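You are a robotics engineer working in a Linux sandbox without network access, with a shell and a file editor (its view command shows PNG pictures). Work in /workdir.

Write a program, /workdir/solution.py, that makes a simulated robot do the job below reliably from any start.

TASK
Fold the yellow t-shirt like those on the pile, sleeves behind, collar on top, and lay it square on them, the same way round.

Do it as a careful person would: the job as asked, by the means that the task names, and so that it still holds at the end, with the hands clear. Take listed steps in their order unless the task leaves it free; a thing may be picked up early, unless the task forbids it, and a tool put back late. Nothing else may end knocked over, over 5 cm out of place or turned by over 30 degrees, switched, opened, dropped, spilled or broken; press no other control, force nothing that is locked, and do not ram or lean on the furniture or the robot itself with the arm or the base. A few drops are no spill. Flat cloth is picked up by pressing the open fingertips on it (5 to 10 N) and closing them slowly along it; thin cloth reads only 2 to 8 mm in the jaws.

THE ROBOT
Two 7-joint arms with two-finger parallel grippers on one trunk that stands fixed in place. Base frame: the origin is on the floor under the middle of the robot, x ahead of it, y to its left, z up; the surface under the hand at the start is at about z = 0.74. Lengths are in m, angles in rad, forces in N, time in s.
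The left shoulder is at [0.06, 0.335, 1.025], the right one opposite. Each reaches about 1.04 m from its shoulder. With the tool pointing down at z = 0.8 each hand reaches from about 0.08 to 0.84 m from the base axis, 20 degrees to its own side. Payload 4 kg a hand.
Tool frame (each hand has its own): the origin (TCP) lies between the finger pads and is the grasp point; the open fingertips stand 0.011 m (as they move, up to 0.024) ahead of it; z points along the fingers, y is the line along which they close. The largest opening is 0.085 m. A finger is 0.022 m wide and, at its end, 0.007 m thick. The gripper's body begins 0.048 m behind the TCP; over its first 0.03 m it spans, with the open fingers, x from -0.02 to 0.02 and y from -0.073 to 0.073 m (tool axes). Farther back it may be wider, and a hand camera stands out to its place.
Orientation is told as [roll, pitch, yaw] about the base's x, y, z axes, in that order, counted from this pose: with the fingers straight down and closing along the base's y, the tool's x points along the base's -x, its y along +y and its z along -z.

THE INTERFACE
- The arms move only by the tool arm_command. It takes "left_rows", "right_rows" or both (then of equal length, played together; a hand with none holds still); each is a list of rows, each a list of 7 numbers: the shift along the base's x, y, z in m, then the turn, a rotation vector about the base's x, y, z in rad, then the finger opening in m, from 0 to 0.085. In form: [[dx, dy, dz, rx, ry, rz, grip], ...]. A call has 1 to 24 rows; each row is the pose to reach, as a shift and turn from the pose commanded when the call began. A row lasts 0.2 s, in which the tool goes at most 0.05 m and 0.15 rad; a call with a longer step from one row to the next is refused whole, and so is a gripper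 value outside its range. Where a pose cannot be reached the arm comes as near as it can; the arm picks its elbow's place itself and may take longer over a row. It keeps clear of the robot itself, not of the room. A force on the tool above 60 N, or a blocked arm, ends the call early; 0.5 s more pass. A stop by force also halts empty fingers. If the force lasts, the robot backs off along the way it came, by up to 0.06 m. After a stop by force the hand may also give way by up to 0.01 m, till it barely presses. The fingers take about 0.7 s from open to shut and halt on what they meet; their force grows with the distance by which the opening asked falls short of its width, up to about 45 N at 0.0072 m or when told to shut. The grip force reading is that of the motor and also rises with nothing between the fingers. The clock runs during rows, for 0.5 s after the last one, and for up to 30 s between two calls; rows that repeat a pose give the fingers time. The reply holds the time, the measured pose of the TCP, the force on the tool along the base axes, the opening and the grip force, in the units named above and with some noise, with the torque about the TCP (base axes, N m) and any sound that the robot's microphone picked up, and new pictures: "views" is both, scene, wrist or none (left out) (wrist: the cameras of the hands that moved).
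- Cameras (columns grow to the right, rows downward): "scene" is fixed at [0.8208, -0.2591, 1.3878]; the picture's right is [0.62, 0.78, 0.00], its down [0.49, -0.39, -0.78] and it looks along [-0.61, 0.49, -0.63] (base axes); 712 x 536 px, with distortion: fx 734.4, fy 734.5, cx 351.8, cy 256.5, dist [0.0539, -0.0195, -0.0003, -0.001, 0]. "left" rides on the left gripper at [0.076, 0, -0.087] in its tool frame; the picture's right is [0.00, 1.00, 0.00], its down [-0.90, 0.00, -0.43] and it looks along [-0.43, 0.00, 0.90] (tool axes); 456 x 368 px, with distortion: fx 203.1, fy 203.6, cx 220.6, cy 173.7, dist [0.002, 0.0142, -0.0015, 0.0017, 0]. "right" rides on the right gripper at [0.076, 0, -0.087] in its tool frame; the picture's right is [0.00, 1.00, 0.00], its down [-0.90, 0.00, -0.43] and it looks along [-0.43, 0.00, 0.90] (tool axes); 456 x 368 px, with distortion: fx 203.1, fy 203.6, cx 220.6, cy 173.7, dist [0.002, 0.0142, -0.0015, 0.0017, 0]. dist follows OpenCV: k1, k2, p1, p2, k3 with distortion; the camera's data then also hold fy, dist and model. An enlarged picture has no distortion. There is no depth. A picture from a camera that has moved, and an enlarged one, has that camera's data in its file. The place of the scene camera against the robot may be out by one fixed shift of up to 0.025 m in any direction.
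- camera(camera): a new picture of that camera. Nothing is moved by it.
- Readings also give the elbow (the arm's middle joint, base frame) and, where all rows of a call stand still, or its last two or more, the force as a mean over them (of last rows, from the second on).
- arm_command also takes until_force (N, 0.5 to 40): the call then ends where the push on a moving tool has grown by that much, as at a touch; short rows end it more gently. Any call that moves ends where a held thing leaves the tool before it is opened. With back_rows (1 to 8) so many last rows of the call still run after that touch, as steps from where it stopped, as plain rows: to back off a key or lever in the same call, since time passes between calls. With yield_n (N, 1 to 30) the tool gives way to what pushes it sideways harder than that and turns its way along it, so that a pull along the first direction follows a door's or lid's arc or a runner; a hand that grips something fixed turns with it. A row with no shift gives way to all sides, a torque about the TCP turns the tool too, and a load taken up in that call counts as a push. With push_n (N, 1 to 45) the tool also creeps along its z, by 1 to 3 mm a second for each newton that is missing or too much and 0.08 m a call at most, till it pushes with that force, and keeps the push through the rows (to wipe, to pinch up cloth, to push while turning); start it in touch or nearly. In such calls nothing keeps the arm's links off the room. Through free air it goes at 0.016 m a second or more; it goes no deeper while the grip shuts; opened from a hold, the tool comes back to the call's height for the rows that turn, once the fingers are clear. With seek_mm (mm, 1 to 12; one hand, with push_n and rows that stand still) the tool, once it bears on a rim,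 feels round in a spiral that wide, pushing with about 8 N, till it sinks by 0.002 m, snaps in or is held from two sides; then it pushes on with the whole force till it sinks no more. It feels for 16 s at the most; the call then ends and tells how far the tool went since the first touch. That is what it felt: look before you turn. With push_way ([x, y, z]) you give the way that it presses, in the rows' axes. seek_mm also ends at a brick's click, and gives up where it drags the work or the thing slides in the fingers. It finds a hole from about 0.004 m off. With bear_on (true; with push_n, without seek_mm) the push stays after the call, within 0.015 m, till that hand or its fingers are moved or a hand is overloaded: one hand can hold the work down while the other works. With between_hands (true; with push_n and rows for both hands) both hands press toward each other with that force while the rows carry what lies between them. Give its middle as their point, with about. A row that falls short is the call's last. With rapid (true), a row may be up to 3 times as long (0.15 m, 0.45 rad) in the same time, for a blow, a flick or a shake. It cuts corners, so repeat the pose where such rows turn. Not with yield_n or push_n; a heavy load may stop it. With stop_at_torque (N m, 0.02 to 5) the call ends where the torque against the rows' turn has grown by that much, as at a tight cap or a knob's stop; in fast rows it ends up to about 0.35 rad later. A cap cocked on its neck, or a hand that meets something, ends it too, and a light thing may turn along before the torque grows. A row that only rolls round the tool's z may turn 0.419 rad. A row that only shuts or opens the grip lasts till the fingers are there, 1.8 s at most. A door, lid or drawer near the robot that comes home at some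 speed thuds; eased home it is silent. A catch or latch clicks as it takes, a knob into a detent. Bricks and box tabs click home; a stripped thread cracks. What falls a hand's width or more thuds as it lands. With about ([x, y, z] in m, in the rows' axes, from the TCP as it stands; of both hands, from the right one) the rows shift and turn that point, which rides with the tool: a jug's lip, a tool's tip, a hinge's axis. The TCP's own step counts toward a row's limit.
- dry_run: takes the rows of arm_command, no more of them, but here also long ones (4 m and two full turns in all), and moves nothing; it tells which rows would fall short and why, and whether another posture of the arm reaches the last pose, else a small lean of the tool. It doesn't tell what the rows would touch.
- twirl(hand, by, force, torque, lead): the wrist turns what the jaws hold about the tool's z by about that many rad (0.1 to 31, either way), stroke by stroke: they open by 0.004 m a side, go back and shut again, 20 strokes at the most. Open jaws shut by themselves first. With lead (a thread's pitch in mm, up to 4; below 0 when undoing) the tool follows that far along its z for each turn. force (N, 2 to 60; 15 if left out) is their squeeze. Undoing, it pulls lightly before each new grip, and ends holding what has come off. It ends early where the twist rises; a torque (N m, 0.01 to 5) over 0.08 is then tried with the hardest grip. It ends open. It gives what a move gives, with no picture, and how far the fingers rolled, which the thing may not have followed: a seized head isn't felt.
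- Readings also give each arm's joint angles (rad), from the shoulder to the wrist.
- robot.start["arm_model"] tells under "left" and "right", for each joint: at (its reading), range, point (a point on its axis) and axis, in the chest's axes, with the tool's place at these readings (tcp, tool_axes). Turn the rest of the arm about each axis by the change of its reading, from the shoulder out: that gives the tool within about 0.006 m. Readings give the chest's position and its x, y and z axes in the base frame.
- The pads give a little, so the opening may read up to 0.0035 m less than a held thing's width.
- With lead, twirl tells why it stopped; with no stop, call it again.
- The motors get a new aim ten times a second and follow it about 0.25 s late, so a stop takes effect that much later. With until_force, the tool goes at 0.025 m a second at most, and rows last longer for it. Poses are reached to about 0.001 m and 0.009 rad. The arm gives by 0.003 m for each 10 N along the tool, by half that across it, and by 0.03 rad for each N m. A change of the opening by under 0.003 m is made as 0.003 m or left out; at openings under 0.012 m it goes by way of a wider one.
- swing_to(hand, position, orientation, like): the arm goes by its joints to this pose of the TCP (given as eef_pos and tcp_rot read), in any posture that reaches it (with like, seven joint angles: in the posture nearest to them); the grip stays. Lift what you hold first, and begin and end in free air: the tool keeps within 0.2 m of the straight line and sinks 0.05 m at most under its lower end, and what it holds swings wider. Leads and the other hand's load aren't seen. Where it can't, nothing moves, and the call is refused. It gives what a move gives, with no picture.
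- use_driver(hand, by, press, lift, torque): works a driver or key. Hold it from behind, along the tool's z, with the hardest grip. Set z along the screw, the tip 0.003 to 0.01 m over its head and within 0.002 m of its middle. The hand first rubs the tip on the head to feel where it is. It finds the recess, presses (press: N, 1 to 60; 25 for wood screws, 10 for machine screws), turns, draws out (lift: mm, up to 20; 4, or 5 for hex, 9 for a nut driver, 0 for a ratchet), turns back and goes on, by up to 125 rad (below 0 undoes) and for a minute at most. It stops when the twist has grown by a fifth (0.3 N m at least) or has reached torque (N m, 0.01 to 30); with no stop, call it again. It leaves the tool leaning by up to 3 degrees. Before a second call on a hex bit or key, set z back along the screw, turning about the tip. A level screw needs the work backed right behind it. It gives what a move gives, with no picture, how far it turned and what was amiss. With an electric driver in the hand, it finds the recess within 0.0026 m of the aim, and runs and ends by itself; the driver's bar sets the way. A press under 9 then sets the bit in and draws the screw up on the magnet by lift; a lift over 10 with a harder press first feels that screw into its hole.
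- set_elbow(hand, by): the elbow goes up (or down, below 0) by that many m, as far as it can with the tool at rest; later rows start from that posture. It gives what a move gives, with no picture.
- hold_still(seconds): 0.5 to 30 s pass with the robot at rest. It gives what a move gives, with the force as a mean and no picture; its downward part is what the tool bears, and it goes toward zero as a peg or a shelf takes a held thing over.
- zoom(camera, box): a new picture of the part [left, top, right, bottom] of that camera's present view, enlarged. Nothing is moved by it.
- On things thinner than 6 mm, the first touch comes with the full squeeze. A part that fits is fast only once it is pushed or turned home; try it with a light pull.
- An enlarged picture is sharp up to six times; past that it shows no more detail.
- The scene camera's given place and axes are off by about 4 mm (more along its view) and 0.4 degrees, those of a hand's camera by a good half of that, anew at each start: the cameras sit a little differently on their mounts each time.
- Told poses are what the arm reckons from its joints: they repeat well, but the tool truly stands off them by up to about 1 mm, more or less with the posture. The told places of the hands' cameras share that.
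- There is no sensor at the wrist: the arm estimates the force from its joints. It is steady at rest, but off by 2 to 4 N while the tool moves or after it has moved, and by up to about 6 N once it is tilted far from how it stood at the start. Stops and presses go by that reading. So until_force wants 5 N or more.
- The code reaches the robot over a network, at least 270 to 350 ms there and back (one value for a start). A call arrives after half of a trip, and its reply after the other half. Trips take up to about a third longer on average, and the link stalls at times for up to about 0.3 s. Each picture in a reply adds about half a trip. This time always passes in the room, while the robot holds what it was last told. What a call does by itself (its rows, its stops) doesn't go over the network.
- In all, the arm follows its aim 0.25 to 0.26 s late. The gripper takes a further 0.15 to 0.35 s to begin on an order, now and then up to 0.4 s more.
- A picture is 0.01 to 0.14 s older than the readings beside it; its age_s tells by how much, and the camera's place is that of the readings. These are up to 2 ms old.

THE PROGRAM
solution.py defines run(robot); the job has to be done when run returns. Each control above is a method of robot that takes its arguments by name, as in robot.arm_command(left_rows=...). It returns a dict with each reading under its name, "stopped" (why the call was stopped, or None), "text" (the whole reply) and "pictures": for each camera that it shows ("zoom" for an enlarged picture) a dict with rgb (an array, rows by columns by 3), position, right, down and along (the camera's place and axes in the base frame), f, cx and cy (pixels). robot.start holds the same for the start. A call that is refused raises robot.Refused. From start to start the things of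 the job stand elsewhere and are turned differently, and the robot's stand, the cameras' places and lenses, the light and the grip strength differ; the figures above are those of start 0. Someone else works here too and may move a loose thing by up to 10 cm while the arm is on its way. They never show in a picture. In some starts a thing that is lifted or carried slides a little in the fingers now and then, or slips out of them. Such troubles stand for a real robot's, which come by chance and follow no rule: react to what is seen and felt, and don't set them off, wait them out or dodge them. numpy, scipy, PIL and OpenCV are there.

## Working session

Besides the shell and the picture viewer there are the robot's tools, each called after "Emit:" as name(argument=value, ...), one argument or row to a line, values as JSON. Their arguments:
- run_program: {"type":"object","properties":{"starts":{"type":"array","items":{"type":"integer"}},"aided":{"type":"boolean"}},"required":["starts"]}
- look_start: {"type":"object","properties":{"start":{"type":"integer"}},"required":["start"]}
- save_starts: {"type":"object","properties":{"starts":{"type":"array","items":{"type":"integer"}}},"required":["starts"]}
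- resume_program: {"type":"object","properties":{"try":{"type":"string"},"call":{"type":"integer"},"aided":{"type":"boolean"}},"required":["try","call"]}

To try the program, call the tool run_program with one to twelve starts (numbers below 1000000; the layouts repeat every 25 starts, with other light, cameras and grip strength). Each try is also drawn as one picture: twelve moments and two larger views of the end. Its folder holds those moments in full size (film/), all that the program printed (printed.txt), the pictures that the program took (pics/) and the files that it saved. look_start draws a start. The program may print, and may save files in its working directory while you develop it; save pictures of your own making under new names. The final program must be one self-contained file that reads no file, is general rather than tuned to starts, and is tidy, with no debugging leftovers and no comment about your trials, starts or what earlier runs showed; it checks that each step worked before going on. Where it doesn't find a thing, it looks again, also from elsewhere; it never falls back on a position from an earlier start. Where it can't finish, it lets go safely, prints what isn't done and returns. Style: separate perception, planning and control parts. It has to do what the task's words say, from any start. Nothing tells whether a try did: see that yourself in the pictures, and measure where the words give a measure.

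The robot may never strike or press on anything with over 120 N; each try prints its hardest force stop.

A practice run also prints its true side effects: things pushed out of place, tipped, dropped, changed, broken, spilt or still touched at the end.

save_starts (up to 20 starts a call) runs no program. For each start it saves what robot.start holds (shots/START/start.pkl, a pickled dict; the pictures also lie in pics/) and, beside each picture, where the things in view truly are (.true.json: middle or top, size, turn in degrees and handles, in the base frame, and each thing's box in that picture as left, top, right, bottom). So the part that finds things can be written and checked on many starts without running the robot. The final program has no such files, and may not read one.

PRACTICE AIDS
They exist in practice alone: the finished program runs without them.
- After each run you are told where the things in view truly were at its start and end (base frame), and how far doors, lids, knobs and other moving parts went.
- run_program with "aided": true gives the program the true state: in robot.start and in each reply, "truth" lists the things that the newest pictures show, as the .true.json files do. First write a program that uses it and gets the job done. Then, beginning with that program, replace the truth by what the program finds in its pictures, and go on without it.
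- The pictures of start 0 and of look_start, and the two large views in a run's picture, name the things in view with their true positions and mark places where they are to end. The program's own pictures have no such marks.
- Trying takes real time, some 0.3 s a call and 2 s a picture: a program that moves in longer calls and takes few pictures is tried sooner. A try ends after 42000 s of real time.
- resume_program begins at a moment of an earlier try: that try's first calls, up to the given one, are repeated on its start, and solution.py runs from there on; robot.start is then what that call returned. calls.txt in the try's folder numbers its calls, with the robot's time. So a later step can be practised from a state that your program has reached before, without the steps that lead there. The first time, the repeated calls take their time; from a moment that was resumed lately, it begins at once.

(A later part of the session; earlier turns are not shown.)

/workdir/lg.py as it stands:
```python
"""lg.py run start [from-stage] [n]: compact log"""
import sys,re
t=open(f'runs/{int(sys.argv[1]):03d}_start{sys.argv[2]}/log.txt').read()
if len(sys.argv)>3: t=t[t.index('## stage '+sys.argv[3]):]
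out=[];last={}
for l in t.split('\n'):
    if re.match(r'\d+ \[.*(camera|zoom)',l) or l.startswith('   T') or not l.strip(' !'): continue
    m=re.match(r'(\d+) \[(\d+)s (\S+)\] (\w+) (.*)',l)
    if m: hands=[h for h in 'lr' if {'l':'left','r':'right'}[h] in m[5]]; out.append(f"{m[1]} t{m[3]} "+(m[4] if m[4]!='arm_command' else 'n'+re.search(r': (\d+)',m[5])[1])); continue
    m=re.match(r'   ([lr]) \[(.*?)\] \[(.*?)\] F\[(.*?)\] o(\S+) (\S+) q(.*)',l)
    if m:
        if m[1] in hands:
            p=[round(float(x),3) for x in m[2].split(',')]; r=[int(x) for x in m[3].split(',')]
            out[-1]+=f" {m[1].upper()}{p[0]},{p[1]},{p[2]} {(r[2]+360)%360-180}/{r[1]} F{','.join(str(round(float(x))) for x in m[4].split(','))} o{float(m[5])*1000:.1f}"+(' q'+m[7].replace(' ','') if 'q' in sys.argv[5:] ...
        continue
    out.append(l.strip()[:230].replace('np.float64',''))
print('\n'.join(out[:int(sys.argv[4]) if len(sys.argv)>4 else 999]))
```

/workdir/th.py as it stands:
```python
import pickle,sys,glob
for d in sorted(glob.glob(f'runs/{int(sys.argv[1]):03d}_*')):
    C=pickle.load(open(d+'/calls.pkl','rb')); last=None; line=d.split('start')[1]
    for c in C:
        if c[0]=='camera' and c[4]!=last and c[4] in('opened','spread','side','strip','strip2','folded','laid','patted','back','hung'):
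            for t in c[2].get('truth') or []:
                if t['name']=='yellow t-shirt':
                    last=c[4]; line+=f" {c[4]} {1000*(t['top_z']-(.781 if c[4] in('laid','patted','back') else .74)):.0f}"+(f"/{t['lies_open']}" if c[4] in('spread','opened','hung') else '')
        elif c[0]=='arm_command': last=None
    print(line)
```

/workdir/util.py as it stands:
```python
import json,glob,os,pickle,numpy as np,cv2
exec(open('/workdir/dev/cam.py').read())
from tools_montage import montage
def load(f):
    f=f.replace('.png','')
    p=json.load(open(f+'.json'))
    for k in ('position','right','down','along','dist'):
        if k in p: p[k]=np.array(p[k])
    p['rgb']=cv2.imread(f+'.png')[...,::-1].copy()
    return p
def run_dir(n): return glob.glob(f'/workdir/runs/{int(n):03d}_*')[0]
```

```bash
cd /workdir; python lg.py 017 313 hang 60 q | cut -c1-300 | head -12; python lg.py 017 313 | cut -c1-260 | grep -B14 "stage hang"; python lg.py 017 300 | cut -c1-260| grep -i -B6 -A3 "force" | head -60
```

```text
## stage hang
128 t271.9 n12 L0.301,-0.565,1.04 -18/68 F0,0,-4 o2.8 q[1.3,1.1,-0.4,0.8,-1.4,-0.7,1.3] R0.385,-0.765,1.035 83/26 F-1,4,0 o4.0 q[-1.0,0.8,0.3,0.8,-0.6,1.9,2.6]
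! left hand out of reach, approached as far as the arm can: row 1 (row 1: the arm would meet the other arm; short by 0.022 m and 0.017 rad)
129 t273.0 n11 L0.301,-0.567,1.03 -17/68 F2,0,-4 o2.8 q[1.3,1.1,-0.4,0.8,-1.4,-0.7,1.3] R0.394,-0.759,1.016 82/27 F-1,3,2 o4.0 q[-1.0,0.8,0.3,0.8,-0.5,1.9,2.6]
! left hand out of reach, approached as far as the arm can: row 1 (row 1: the arm would meet the other arm; short by 0.016 m and 0.017 rad)
130 t274.1 n10 L0.305,-0.568,1.021 -19/67 F0,0,-4 o2.8 q[1.3,1.1,-0.4,0.8,-1.4,-0.7,1.3] R0.4,-0.757,1.008 83/28 F-1,2,0 o4.0 q[-1.0,0.9,0.3,0.8,-0.5,1.9,2.6]
! left hand out of reach, approached as far as the arm can: row 1 (row 1: the arm would meet the other arm; short by 0.023 m and 0.035 rad)
! right hand out of reach, approached as far as the arm can: row 1 (row 1: the arm would meet the other arm; short by 0.014 m and 0.017 rad)
131 t275.0 n6 L0.305,-0.568,1.02 -19/67 F0,0,-4 o2.8 q[1.3,1.1,-0.4,0.8,-1.4,-0.7,1.3] R0.4,-0.757,1.008 83/28 F-2,2,1 o4.0 q[-1.0,0.9,0.3,0.8,-0.5,1.9,2.6]
! left hand out of reach, approached as far as the arm can: row 1 (row 1: the arm would meet the other arm; short by 0.042 m and 0.052 rad)
! stops so far: 1
! stopped in row 1 (left hand): the arm was blocked (arm near the other arm); the commanded pose is now the measured one
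## grips [0.812, 0.072, 0.763, -69.895, 16.499, -45.075, 0.05] [0.811, -0.127, 0.764, 50.105, 21.166, 25.318, 0.05]
117 t253.9 n15 L0.811,0.072,0.862 -70/48 F0,2,-3 o50.4 R0.812,-0.128,0.865 50/33 F-1,1,0 o50.4
## moved 0 254
## moved 0 475
120 t256.8 n5 L0.812,0.072,0.768 -70/48 F-1,-1,4 o50.4 R0.812,-0.127,0.77 51/33 F0,-1,7 o50.4
## press {'left': 6.9, 'right': 7.3}
121 t259.7 n1 L0.813,0.071,0.769 -70/49 F0,0,3 o3.2 R0.812,-0.124,0.772 50/33 F-2,1,9 o4.4
122 t265.4 n24 L0.384,-0.406,1.04 -37/63 F-2,2,-4 o2.8 R0.453,-0.593,1.047 74/27 F-1,1,0 o4.0
123 t267.4 n6 L0.303,-0.56,1.041 -18/68 F2,-1,-3 o2.8 R0.385,-0.763,1.051 83/25 F-3,3,0 o4.0
! left hand out of reach, approached as far as the arm can: row 6 (row 6: the arm would meet the other arm; short by 0.031 m and 0.035 rad)
124 t268.5 n1 L0.302,-0.565,1.041 -17/68 F0,0,-3 o2.8 R0.388,-0.763,1.052 83/25 F-2,1,1 o4.0
! left hand out of reach, approached as far as the arm can: row 1 (row 1: the arm would meet the other arm; short by 0.025 m and 0.017 rad)
125 t269.6 n1 L0.301,-0.565,1.041 -17/68 F0,1,-4 o2.8 R0.386,-0.763,1.053 83/25 F-2,1,1 o4.0
! left hand out of reach, approached as far as the arm can: row 1 (row 1: the arm would meet the other arm; short by 0.024 m and 0.017 rad)
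## stage hang
2 t17.1 swing_to L0.495,0.25,1.239 0/15 F0,-1,0 o85.1
## stage pile
5 t21.1 n5 L0.416,0.419,1.17 0/12 F0,-1,0 o85.1 R0.419,-0.398,1.138 -5/24 F1,0,-1 o85.1
## pile [2.793, 0.539, 0.562, 0.722] [0.505, -0.405] 21.0 0.227 0.206 0.907
8 t25.1 n8 R0.506,-0.405,0.852 -9/0 F1,1,1 o39.9
9 t28.6 n2 R0.505,-0.405,0.8 -9/0 F-1,1,4 o40.3
! stopped in row 2 (right hand): the force on the tool changed by as much as was asked; the commanded pose now lies on the row's line, as far along as the tool got
## touch 0.037 3.4
10 t30.5 n4 R0.505,-0.405,0.901 -9/0 F2,1,-1 o39.9
## table Table(front=0.2839999999999999, left=0.444) Site(y=(0.0146942777816646), near=0.3539999999999999, hem=(0.83))
--
## press {'left': 5.8, 'right': -0.5}
20 t45.6 n1 L0.54,0.222,0.766 86/-12 F-1,0,9 o45.1 R0.548,0.02,0.763 -94/-12 F0,1,3 o45.1
## press {'left': 8.9, 'right': 3.0}
21 t48.1 n1 L0.54,0.222,0.767 86/-12 F-3,0,12 o7.7 R0.547,0.021,0.765 -94/-12 F-1,-1,6 o4.6
22 t52.6 n18 L0.742,0.158,1.268 -8/41 F0,0,-4 o6.6 R0.742,-0.131,1.27 9/43 F2,1,-2 o4.6
23 t56.7 n3 L0.741,0.224,1.273 -5/40 F-1,-3,-3 o7.3 R0.74,-0.195,1.273 5/41 F0,3,-1 o4.6
! stopped in row 2 (right hand): the force on the tool changed by as much as was asked; the commanded pose now lies on the row's line, as far along as the tool got
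## taut 0.207 3.101
24 t60.8 n15 L0.354,0.209,0.786 -14/0 F2,-2,1 o6.6 R0.355,-0.179,0.786 17/0 F1,2,1 o4.6
25 t62.0 n2 L0.354,0.208,0.774 -14/0 F-1,0,21 o6.6 R0.355,-0.179,0.769 17/0 F-1,1,8 o4.6
--
## moved 0 1015
35 t77.5 n5 L0.599,0.189,0.765 -1/0 F-1,-1,4 o40.3 R0.594,-0.106,0.765 -1/0 F2,-1,3 o40.3
## press {'left': 2.6, 'right': 3.5}
36 t80.2 n1 L0.599,0.187,0.767 -2/0 F-1,-2,5 o3.2 R0.593,-0.105,0.766 -1/0 F0,1,5 o3.2
37 t84.4 n13 L0.495,0.136,1.287 -15/15 F0,-1,0 o3.2 R0.494,-0.107,1.287 16/17 F0,1,-2 o3.2
38 t87.1 n2 L0.495,0.17,1.288 -12/15 F0,-4,0 o3.2 R0.495,-0.14,1.288 15/16 F0,5,-2 o3.2
! stopped in row 2 (left hand): the force on the tool changed by as much as was asked; the commanded pose now lies on the row's line, as far along as the tool got
## taut 0.153 4.4
39 t92.4 n9 L0.495,0.17,1.288 -12/15 F1,-4,0 o3.2 R0.494,-0.14,1.288 15/16 F2,4,-1 o3.2
40 t97.7 n21 L0.811,0.165,0.772 -8/14 F-2,-2,-1 o3.2 R0.81,-0.136,0.771 9/16 F1,3,-1 o3.2
--
## stage strip
77 t179.6 n11 L0.522,0.158,1.239 0/12 F-1,0,-1 o85.1 R0.521,-0.182,1.24 0/12 F0,0,0 o85.1
## flanks [0.018, 0.017, 0.014, 0.01, 0.009, 0.006, 0.003, 0.001, -0.0, 0.001] 0.491 0.208
## pat right [0.494, 0.066, 0.76, 18.38, 71.174, 23.648, 0.04]
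82 t188.7 n12 R0.495,0.066,0.81 19/75 F1,2,-1 o40.3
83 t191.7 n2 R0.494,0.066,0.771 18/75 F1,4,0 o40.3
! stopped in row 2 (right hand): the force on the tool changed by as much as was asked; the commanded pose now lies on the row's line, as far along as the tool got
## touch 0.011 1.2
84 t193.3 n3 R0.493,0.065,0.86 18/75 F2,2,0 o40.3
## pat left [0.484, -0.044, 0.76, -66.125, 30.356, -68.582, 0.04]
85 t198.6 n14 L0.491,-0.038,0.902 -53/67 F-1,0,-3 o39.9
! stops so far: 1
! stopped in row 13 (right hand): the arm was blocked (hand on the other arm); the commanded pose is now the measured one
86 t200.2 n4 L0.492,-0.04,0.901 -55/70 F0,1,-3 o43.0
! stops so far: 1
! stopped in row 1 (left hand): the force on the tool changed by as much as was asked (hand on the other arm); the commanded pose now lies on the row's line, as far along as the tool got
## touch 0.141 0.4
87 t201.8 n4 L0.487,-0.051,0.87 -53/72 F1,2,-3 o40.3
! the right forearm leant on something, up to 39 N
! stops so far: 2, the hardest at 62 N
! stopped in row 4 (left hand): the force on the tool passed its limit at 62 N (the readings are from after the stop) (hand on the other arm); the commanded pose is now the measured one
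## stage strip2
## unwind left [0.62, 0.963, 0.375, 2.253, -2.342, 1.515, 2.883]
88 t206.1 n10 L0.46,0.294,0.968 -6/31 F1,-1,-3 o40.3
--
! stops so far: 2, the hardest at 62 N
## pat right [0.509, -0.469, 0.801, -65.11, 31.566, -68.034, 0.04]
```

```bash
cd /workdir; python th.py 017; python sv.py 017 'patted' --px 330 --cols 5; cat runs/017_start303/printed.txt | tail -20; python - <<'E'
import pickle
c=pickle.load(open('/workdir/runs/017_start303/calls.pkl','rb'))
t=[x[2]['truth'] for x in c if x[2].get('truth')]
import json
print(json.dumps(t[-1],indent=0)[:2500].replace('\n',''))
E
```

```text
300 opened 42/0.6 spread 38/0.91 side 43 strip 43 strip2 42 folded 53 laid 41 patted 40
303 opened 35/0.61 spread 31/0.91 side 44 strip 44 strip2 34 folded 38 laid 47 patted 42 back 42 back 42 back 42 back 42
304 opened 40/0.62 spread 37/0.91 spread 39/0.81 spread 39/0.81 spread 40/0.91 hung 56/0.27 opened 51/0.45 spread 28/0.79 spread 31/0.79 spread 31/0.78
305 opened 40/0.61 spread 35/0.92 side 38 strip 37 folded 58 hung 58/0.26 opened 58/0.26 hung 58/0.26
306 opened 40/0.61 spread 31/0.92 side 40 strip 40 strip2 40 folded 40 folded 39 laid 42 patted 37 back 37
313 opened 43/0.6 spread 31/0.88 side 34 strip 34 strip2 31 folded 49 laid 72 patted 72 back 68 back 68 back 68 back 68
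314 opened 34/0.62 spread 38/0.9 side 43 strip 43 strip2 35 folded 43 laid 44 patted 42 back 42 back 42 back 42 back 42
316 opened 37/0.6 spread 35/0.89 side 35 strip 32 strip2 32 folded 66 laid 62 patted 53 back 53 back 53 back 53
317 hung 65/0.26 opened 56/0.59 spread 39/0.78 spread 40/0.77 spread 41/0.75 spread 46/0.72 spread 41/0.77 hung 63/0.29 opened 46/0.57 hung 55/0.29
321 hung 64/0.32 opened 40/0.75 spread 34/0.91 side 34 strip 42 strip2 42 folded 42 laid 59 patted 55
323 opened 50/0.65 spread 33/0.9 side 34 strip 34 folded 51 laid 49 patted 44
324 opened 39/0.63 spread 33/0.91 side 31 strip 37 folded 53 laid 46 patted 43
fl -0.000 0.012; fl -0.002 0.007; packet 0.227 0.221 0.937 0.004 1.757 [0.044, 0.005]; packet 0.225 0.236 0.864 0.012 1.766 [0.054, -0.002]; laid 0.225 0.236 0.864 [0.004, 0.011] 0.0 0.034 1.766 [0.058, 0.009] None; packet 0.225 0.236 0.867 0.013 1.88 [0.054, -0.002]; laid 0.225 0.236 0.867 [0.004, 0.011] 0.0 0.034 1.88 [0.058, 0.009] None; [{"name": "yellow t-shirt","centre": [0.467,-0.794,0.793],"corners": [[0.348,-0.885,0.805],[0.559,-0.917,0.79],[0.591,-0.731,0.783],[0.394,-0.667,0.791]],"top_z": 0.823,"own_corners": [[0.59,-0.756,0.797],[0.567,-0.87,0.79],[0.452,-0.863,0.79],[0.442,-0.717,0.792]],"lies_open": 0.29,"neck": [0.58,-0.815,0.789]},{"name": "folded yellow t-shirt","centre": [0.469,-0.801,0.771],"size": [0.215,0.244,0.021],"yaw": -100.0,"tilt": 0,"foot_top_z": [0.761,0.781]}]
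```

View /workdir/tmp/a.png

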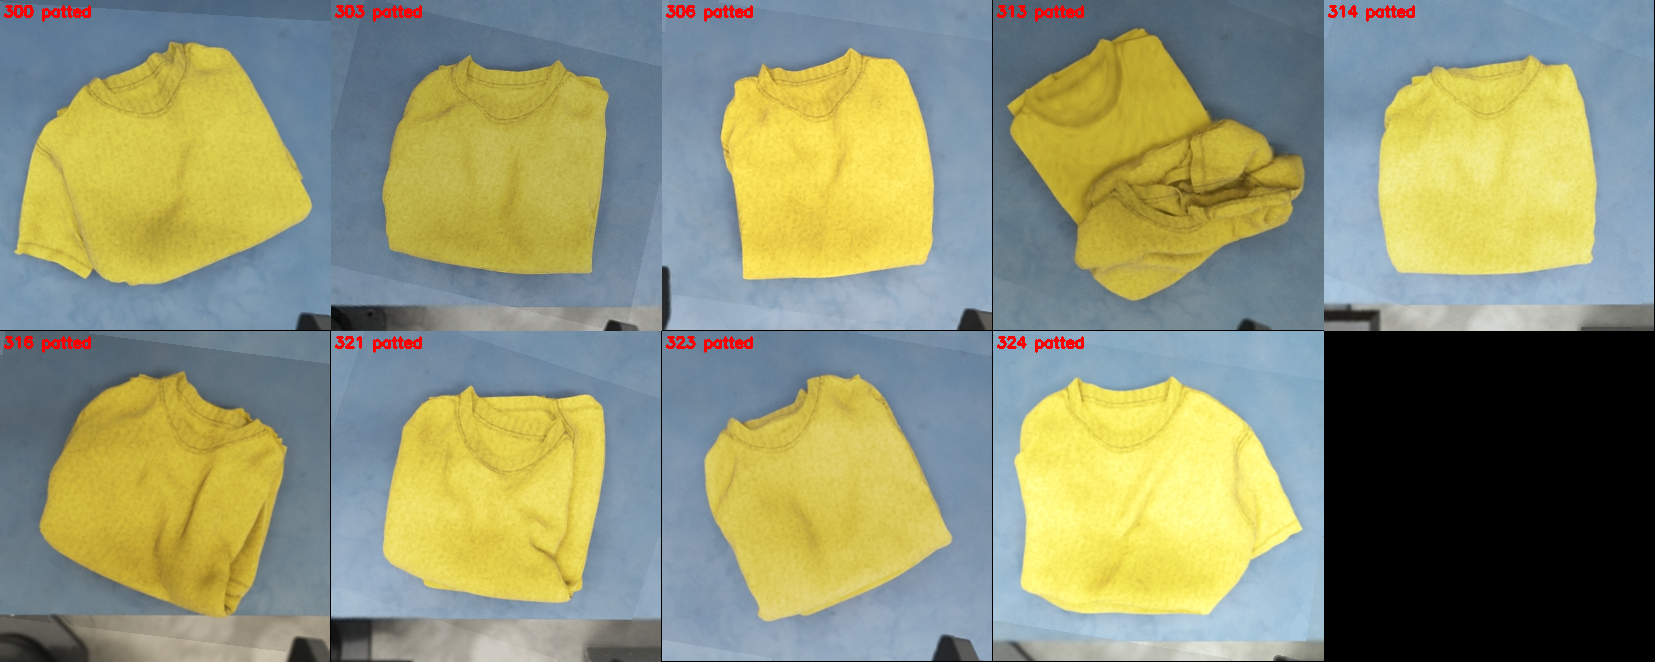

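```bash
cd /workdir; python sv.py 017 'folded,laid' 303 314 306 323 --px 400 --cols 4 --half 0.16
```

```text
(no output)
```

View /workdir/tmp/a.png

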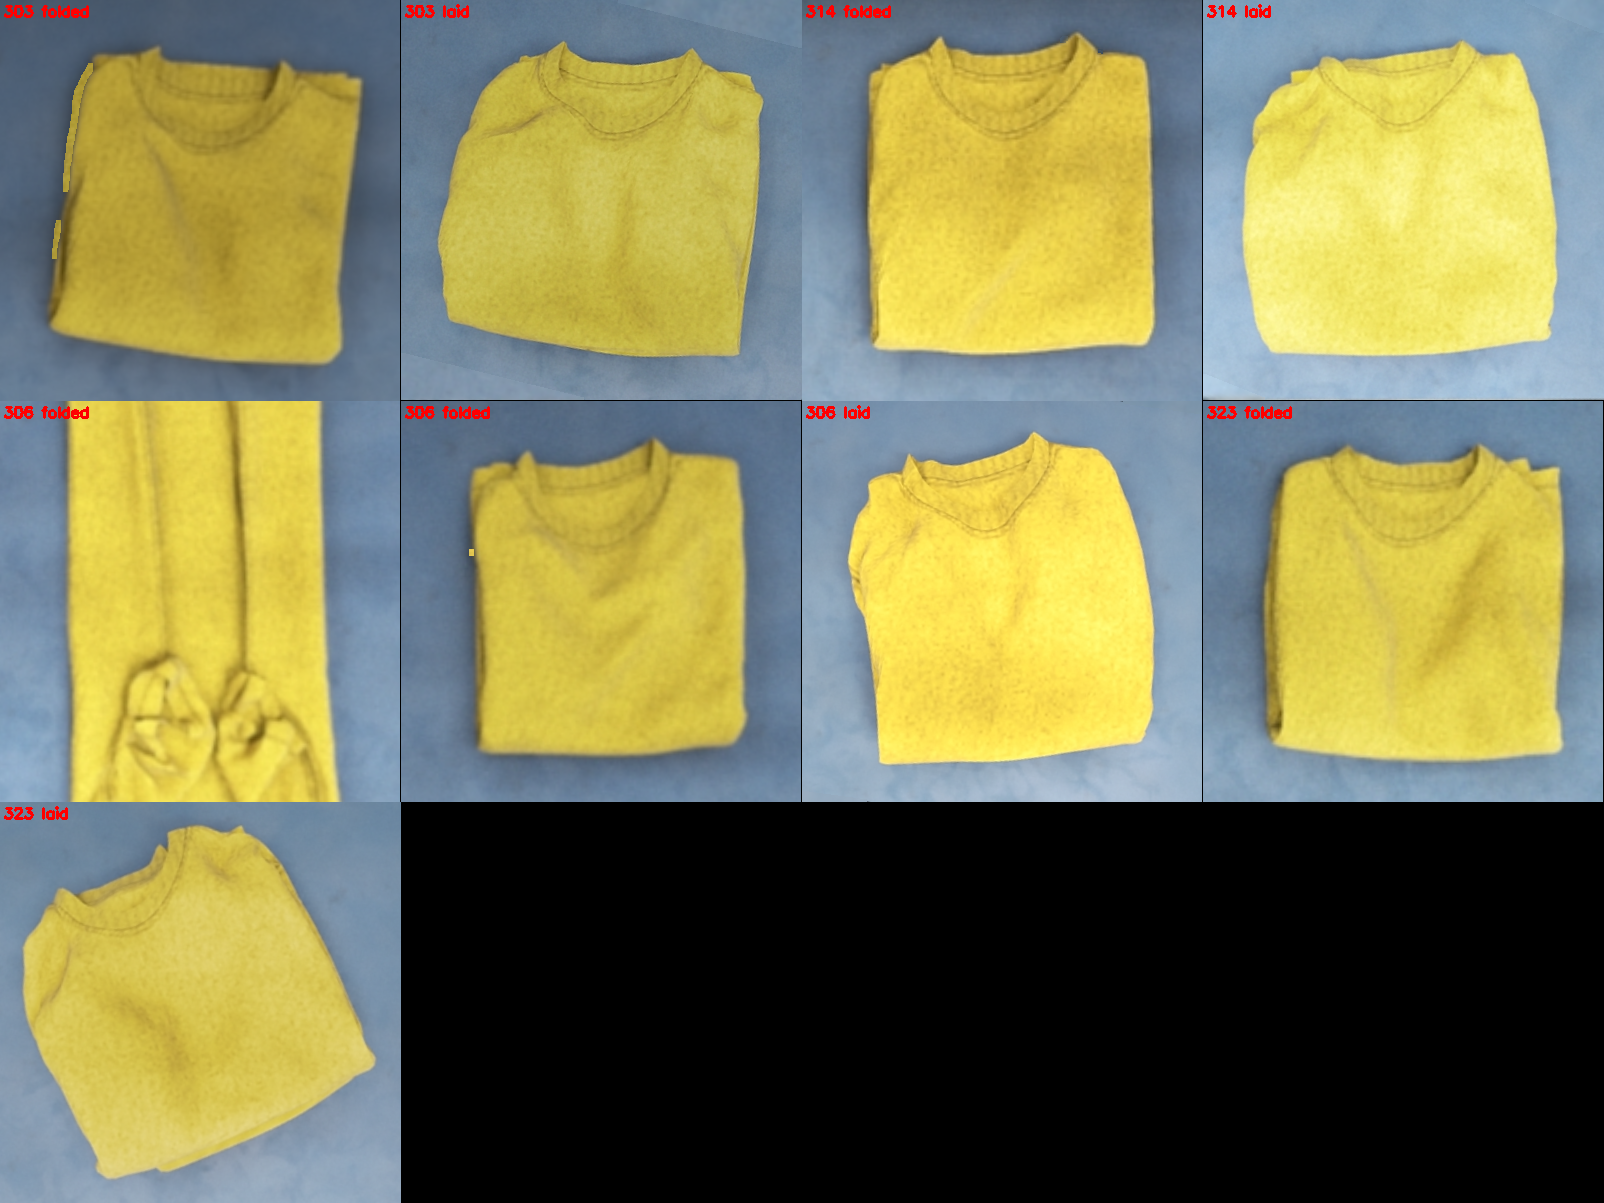

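```bash
cd /workdir; python sv.py 017 'heap,hung,opened,spread' 317 304 321 --px 260 --cols 7 --half 0.32; grep -h "## shirt" runs/017_start317/log.txt runs/017_start304/log.txt runs/017_start321/log.txt
```

```text
## shirt 0.025 0.404 0.294 0.11 False
## shirt 0.027 0.487 0.289 0.141 False
## shirt 0.03 0.486 0.289 0.141 False
## shirt 0.035 0.487 0.271 0.135 False
## shirt 0.033 0.494 0.263 0.13 False
## shirt 0.017 0.429 0.278 0.113 False
## shirt 0.01 0.488 0.346 0.166 True
## shirt 0.016 0.452 0.353 0.142 False
## shirt 0.016 0.453 0.353 0.143 False
## shirt 0.013 0.479 0.351 0.164 True
## shirt 0.05 0.407 0.281 0.083 False
## shirt 0.027 0.452 0.392 0.141 False
## shirt 0.015 0.438 0.372 0.141 False
## shirt 0.027 0.473 0.354 0.139 False
## shirt 0.007 0.484 0.248 0.135 False
## shirt 0.01 0.489 0.345 0.169 True
```

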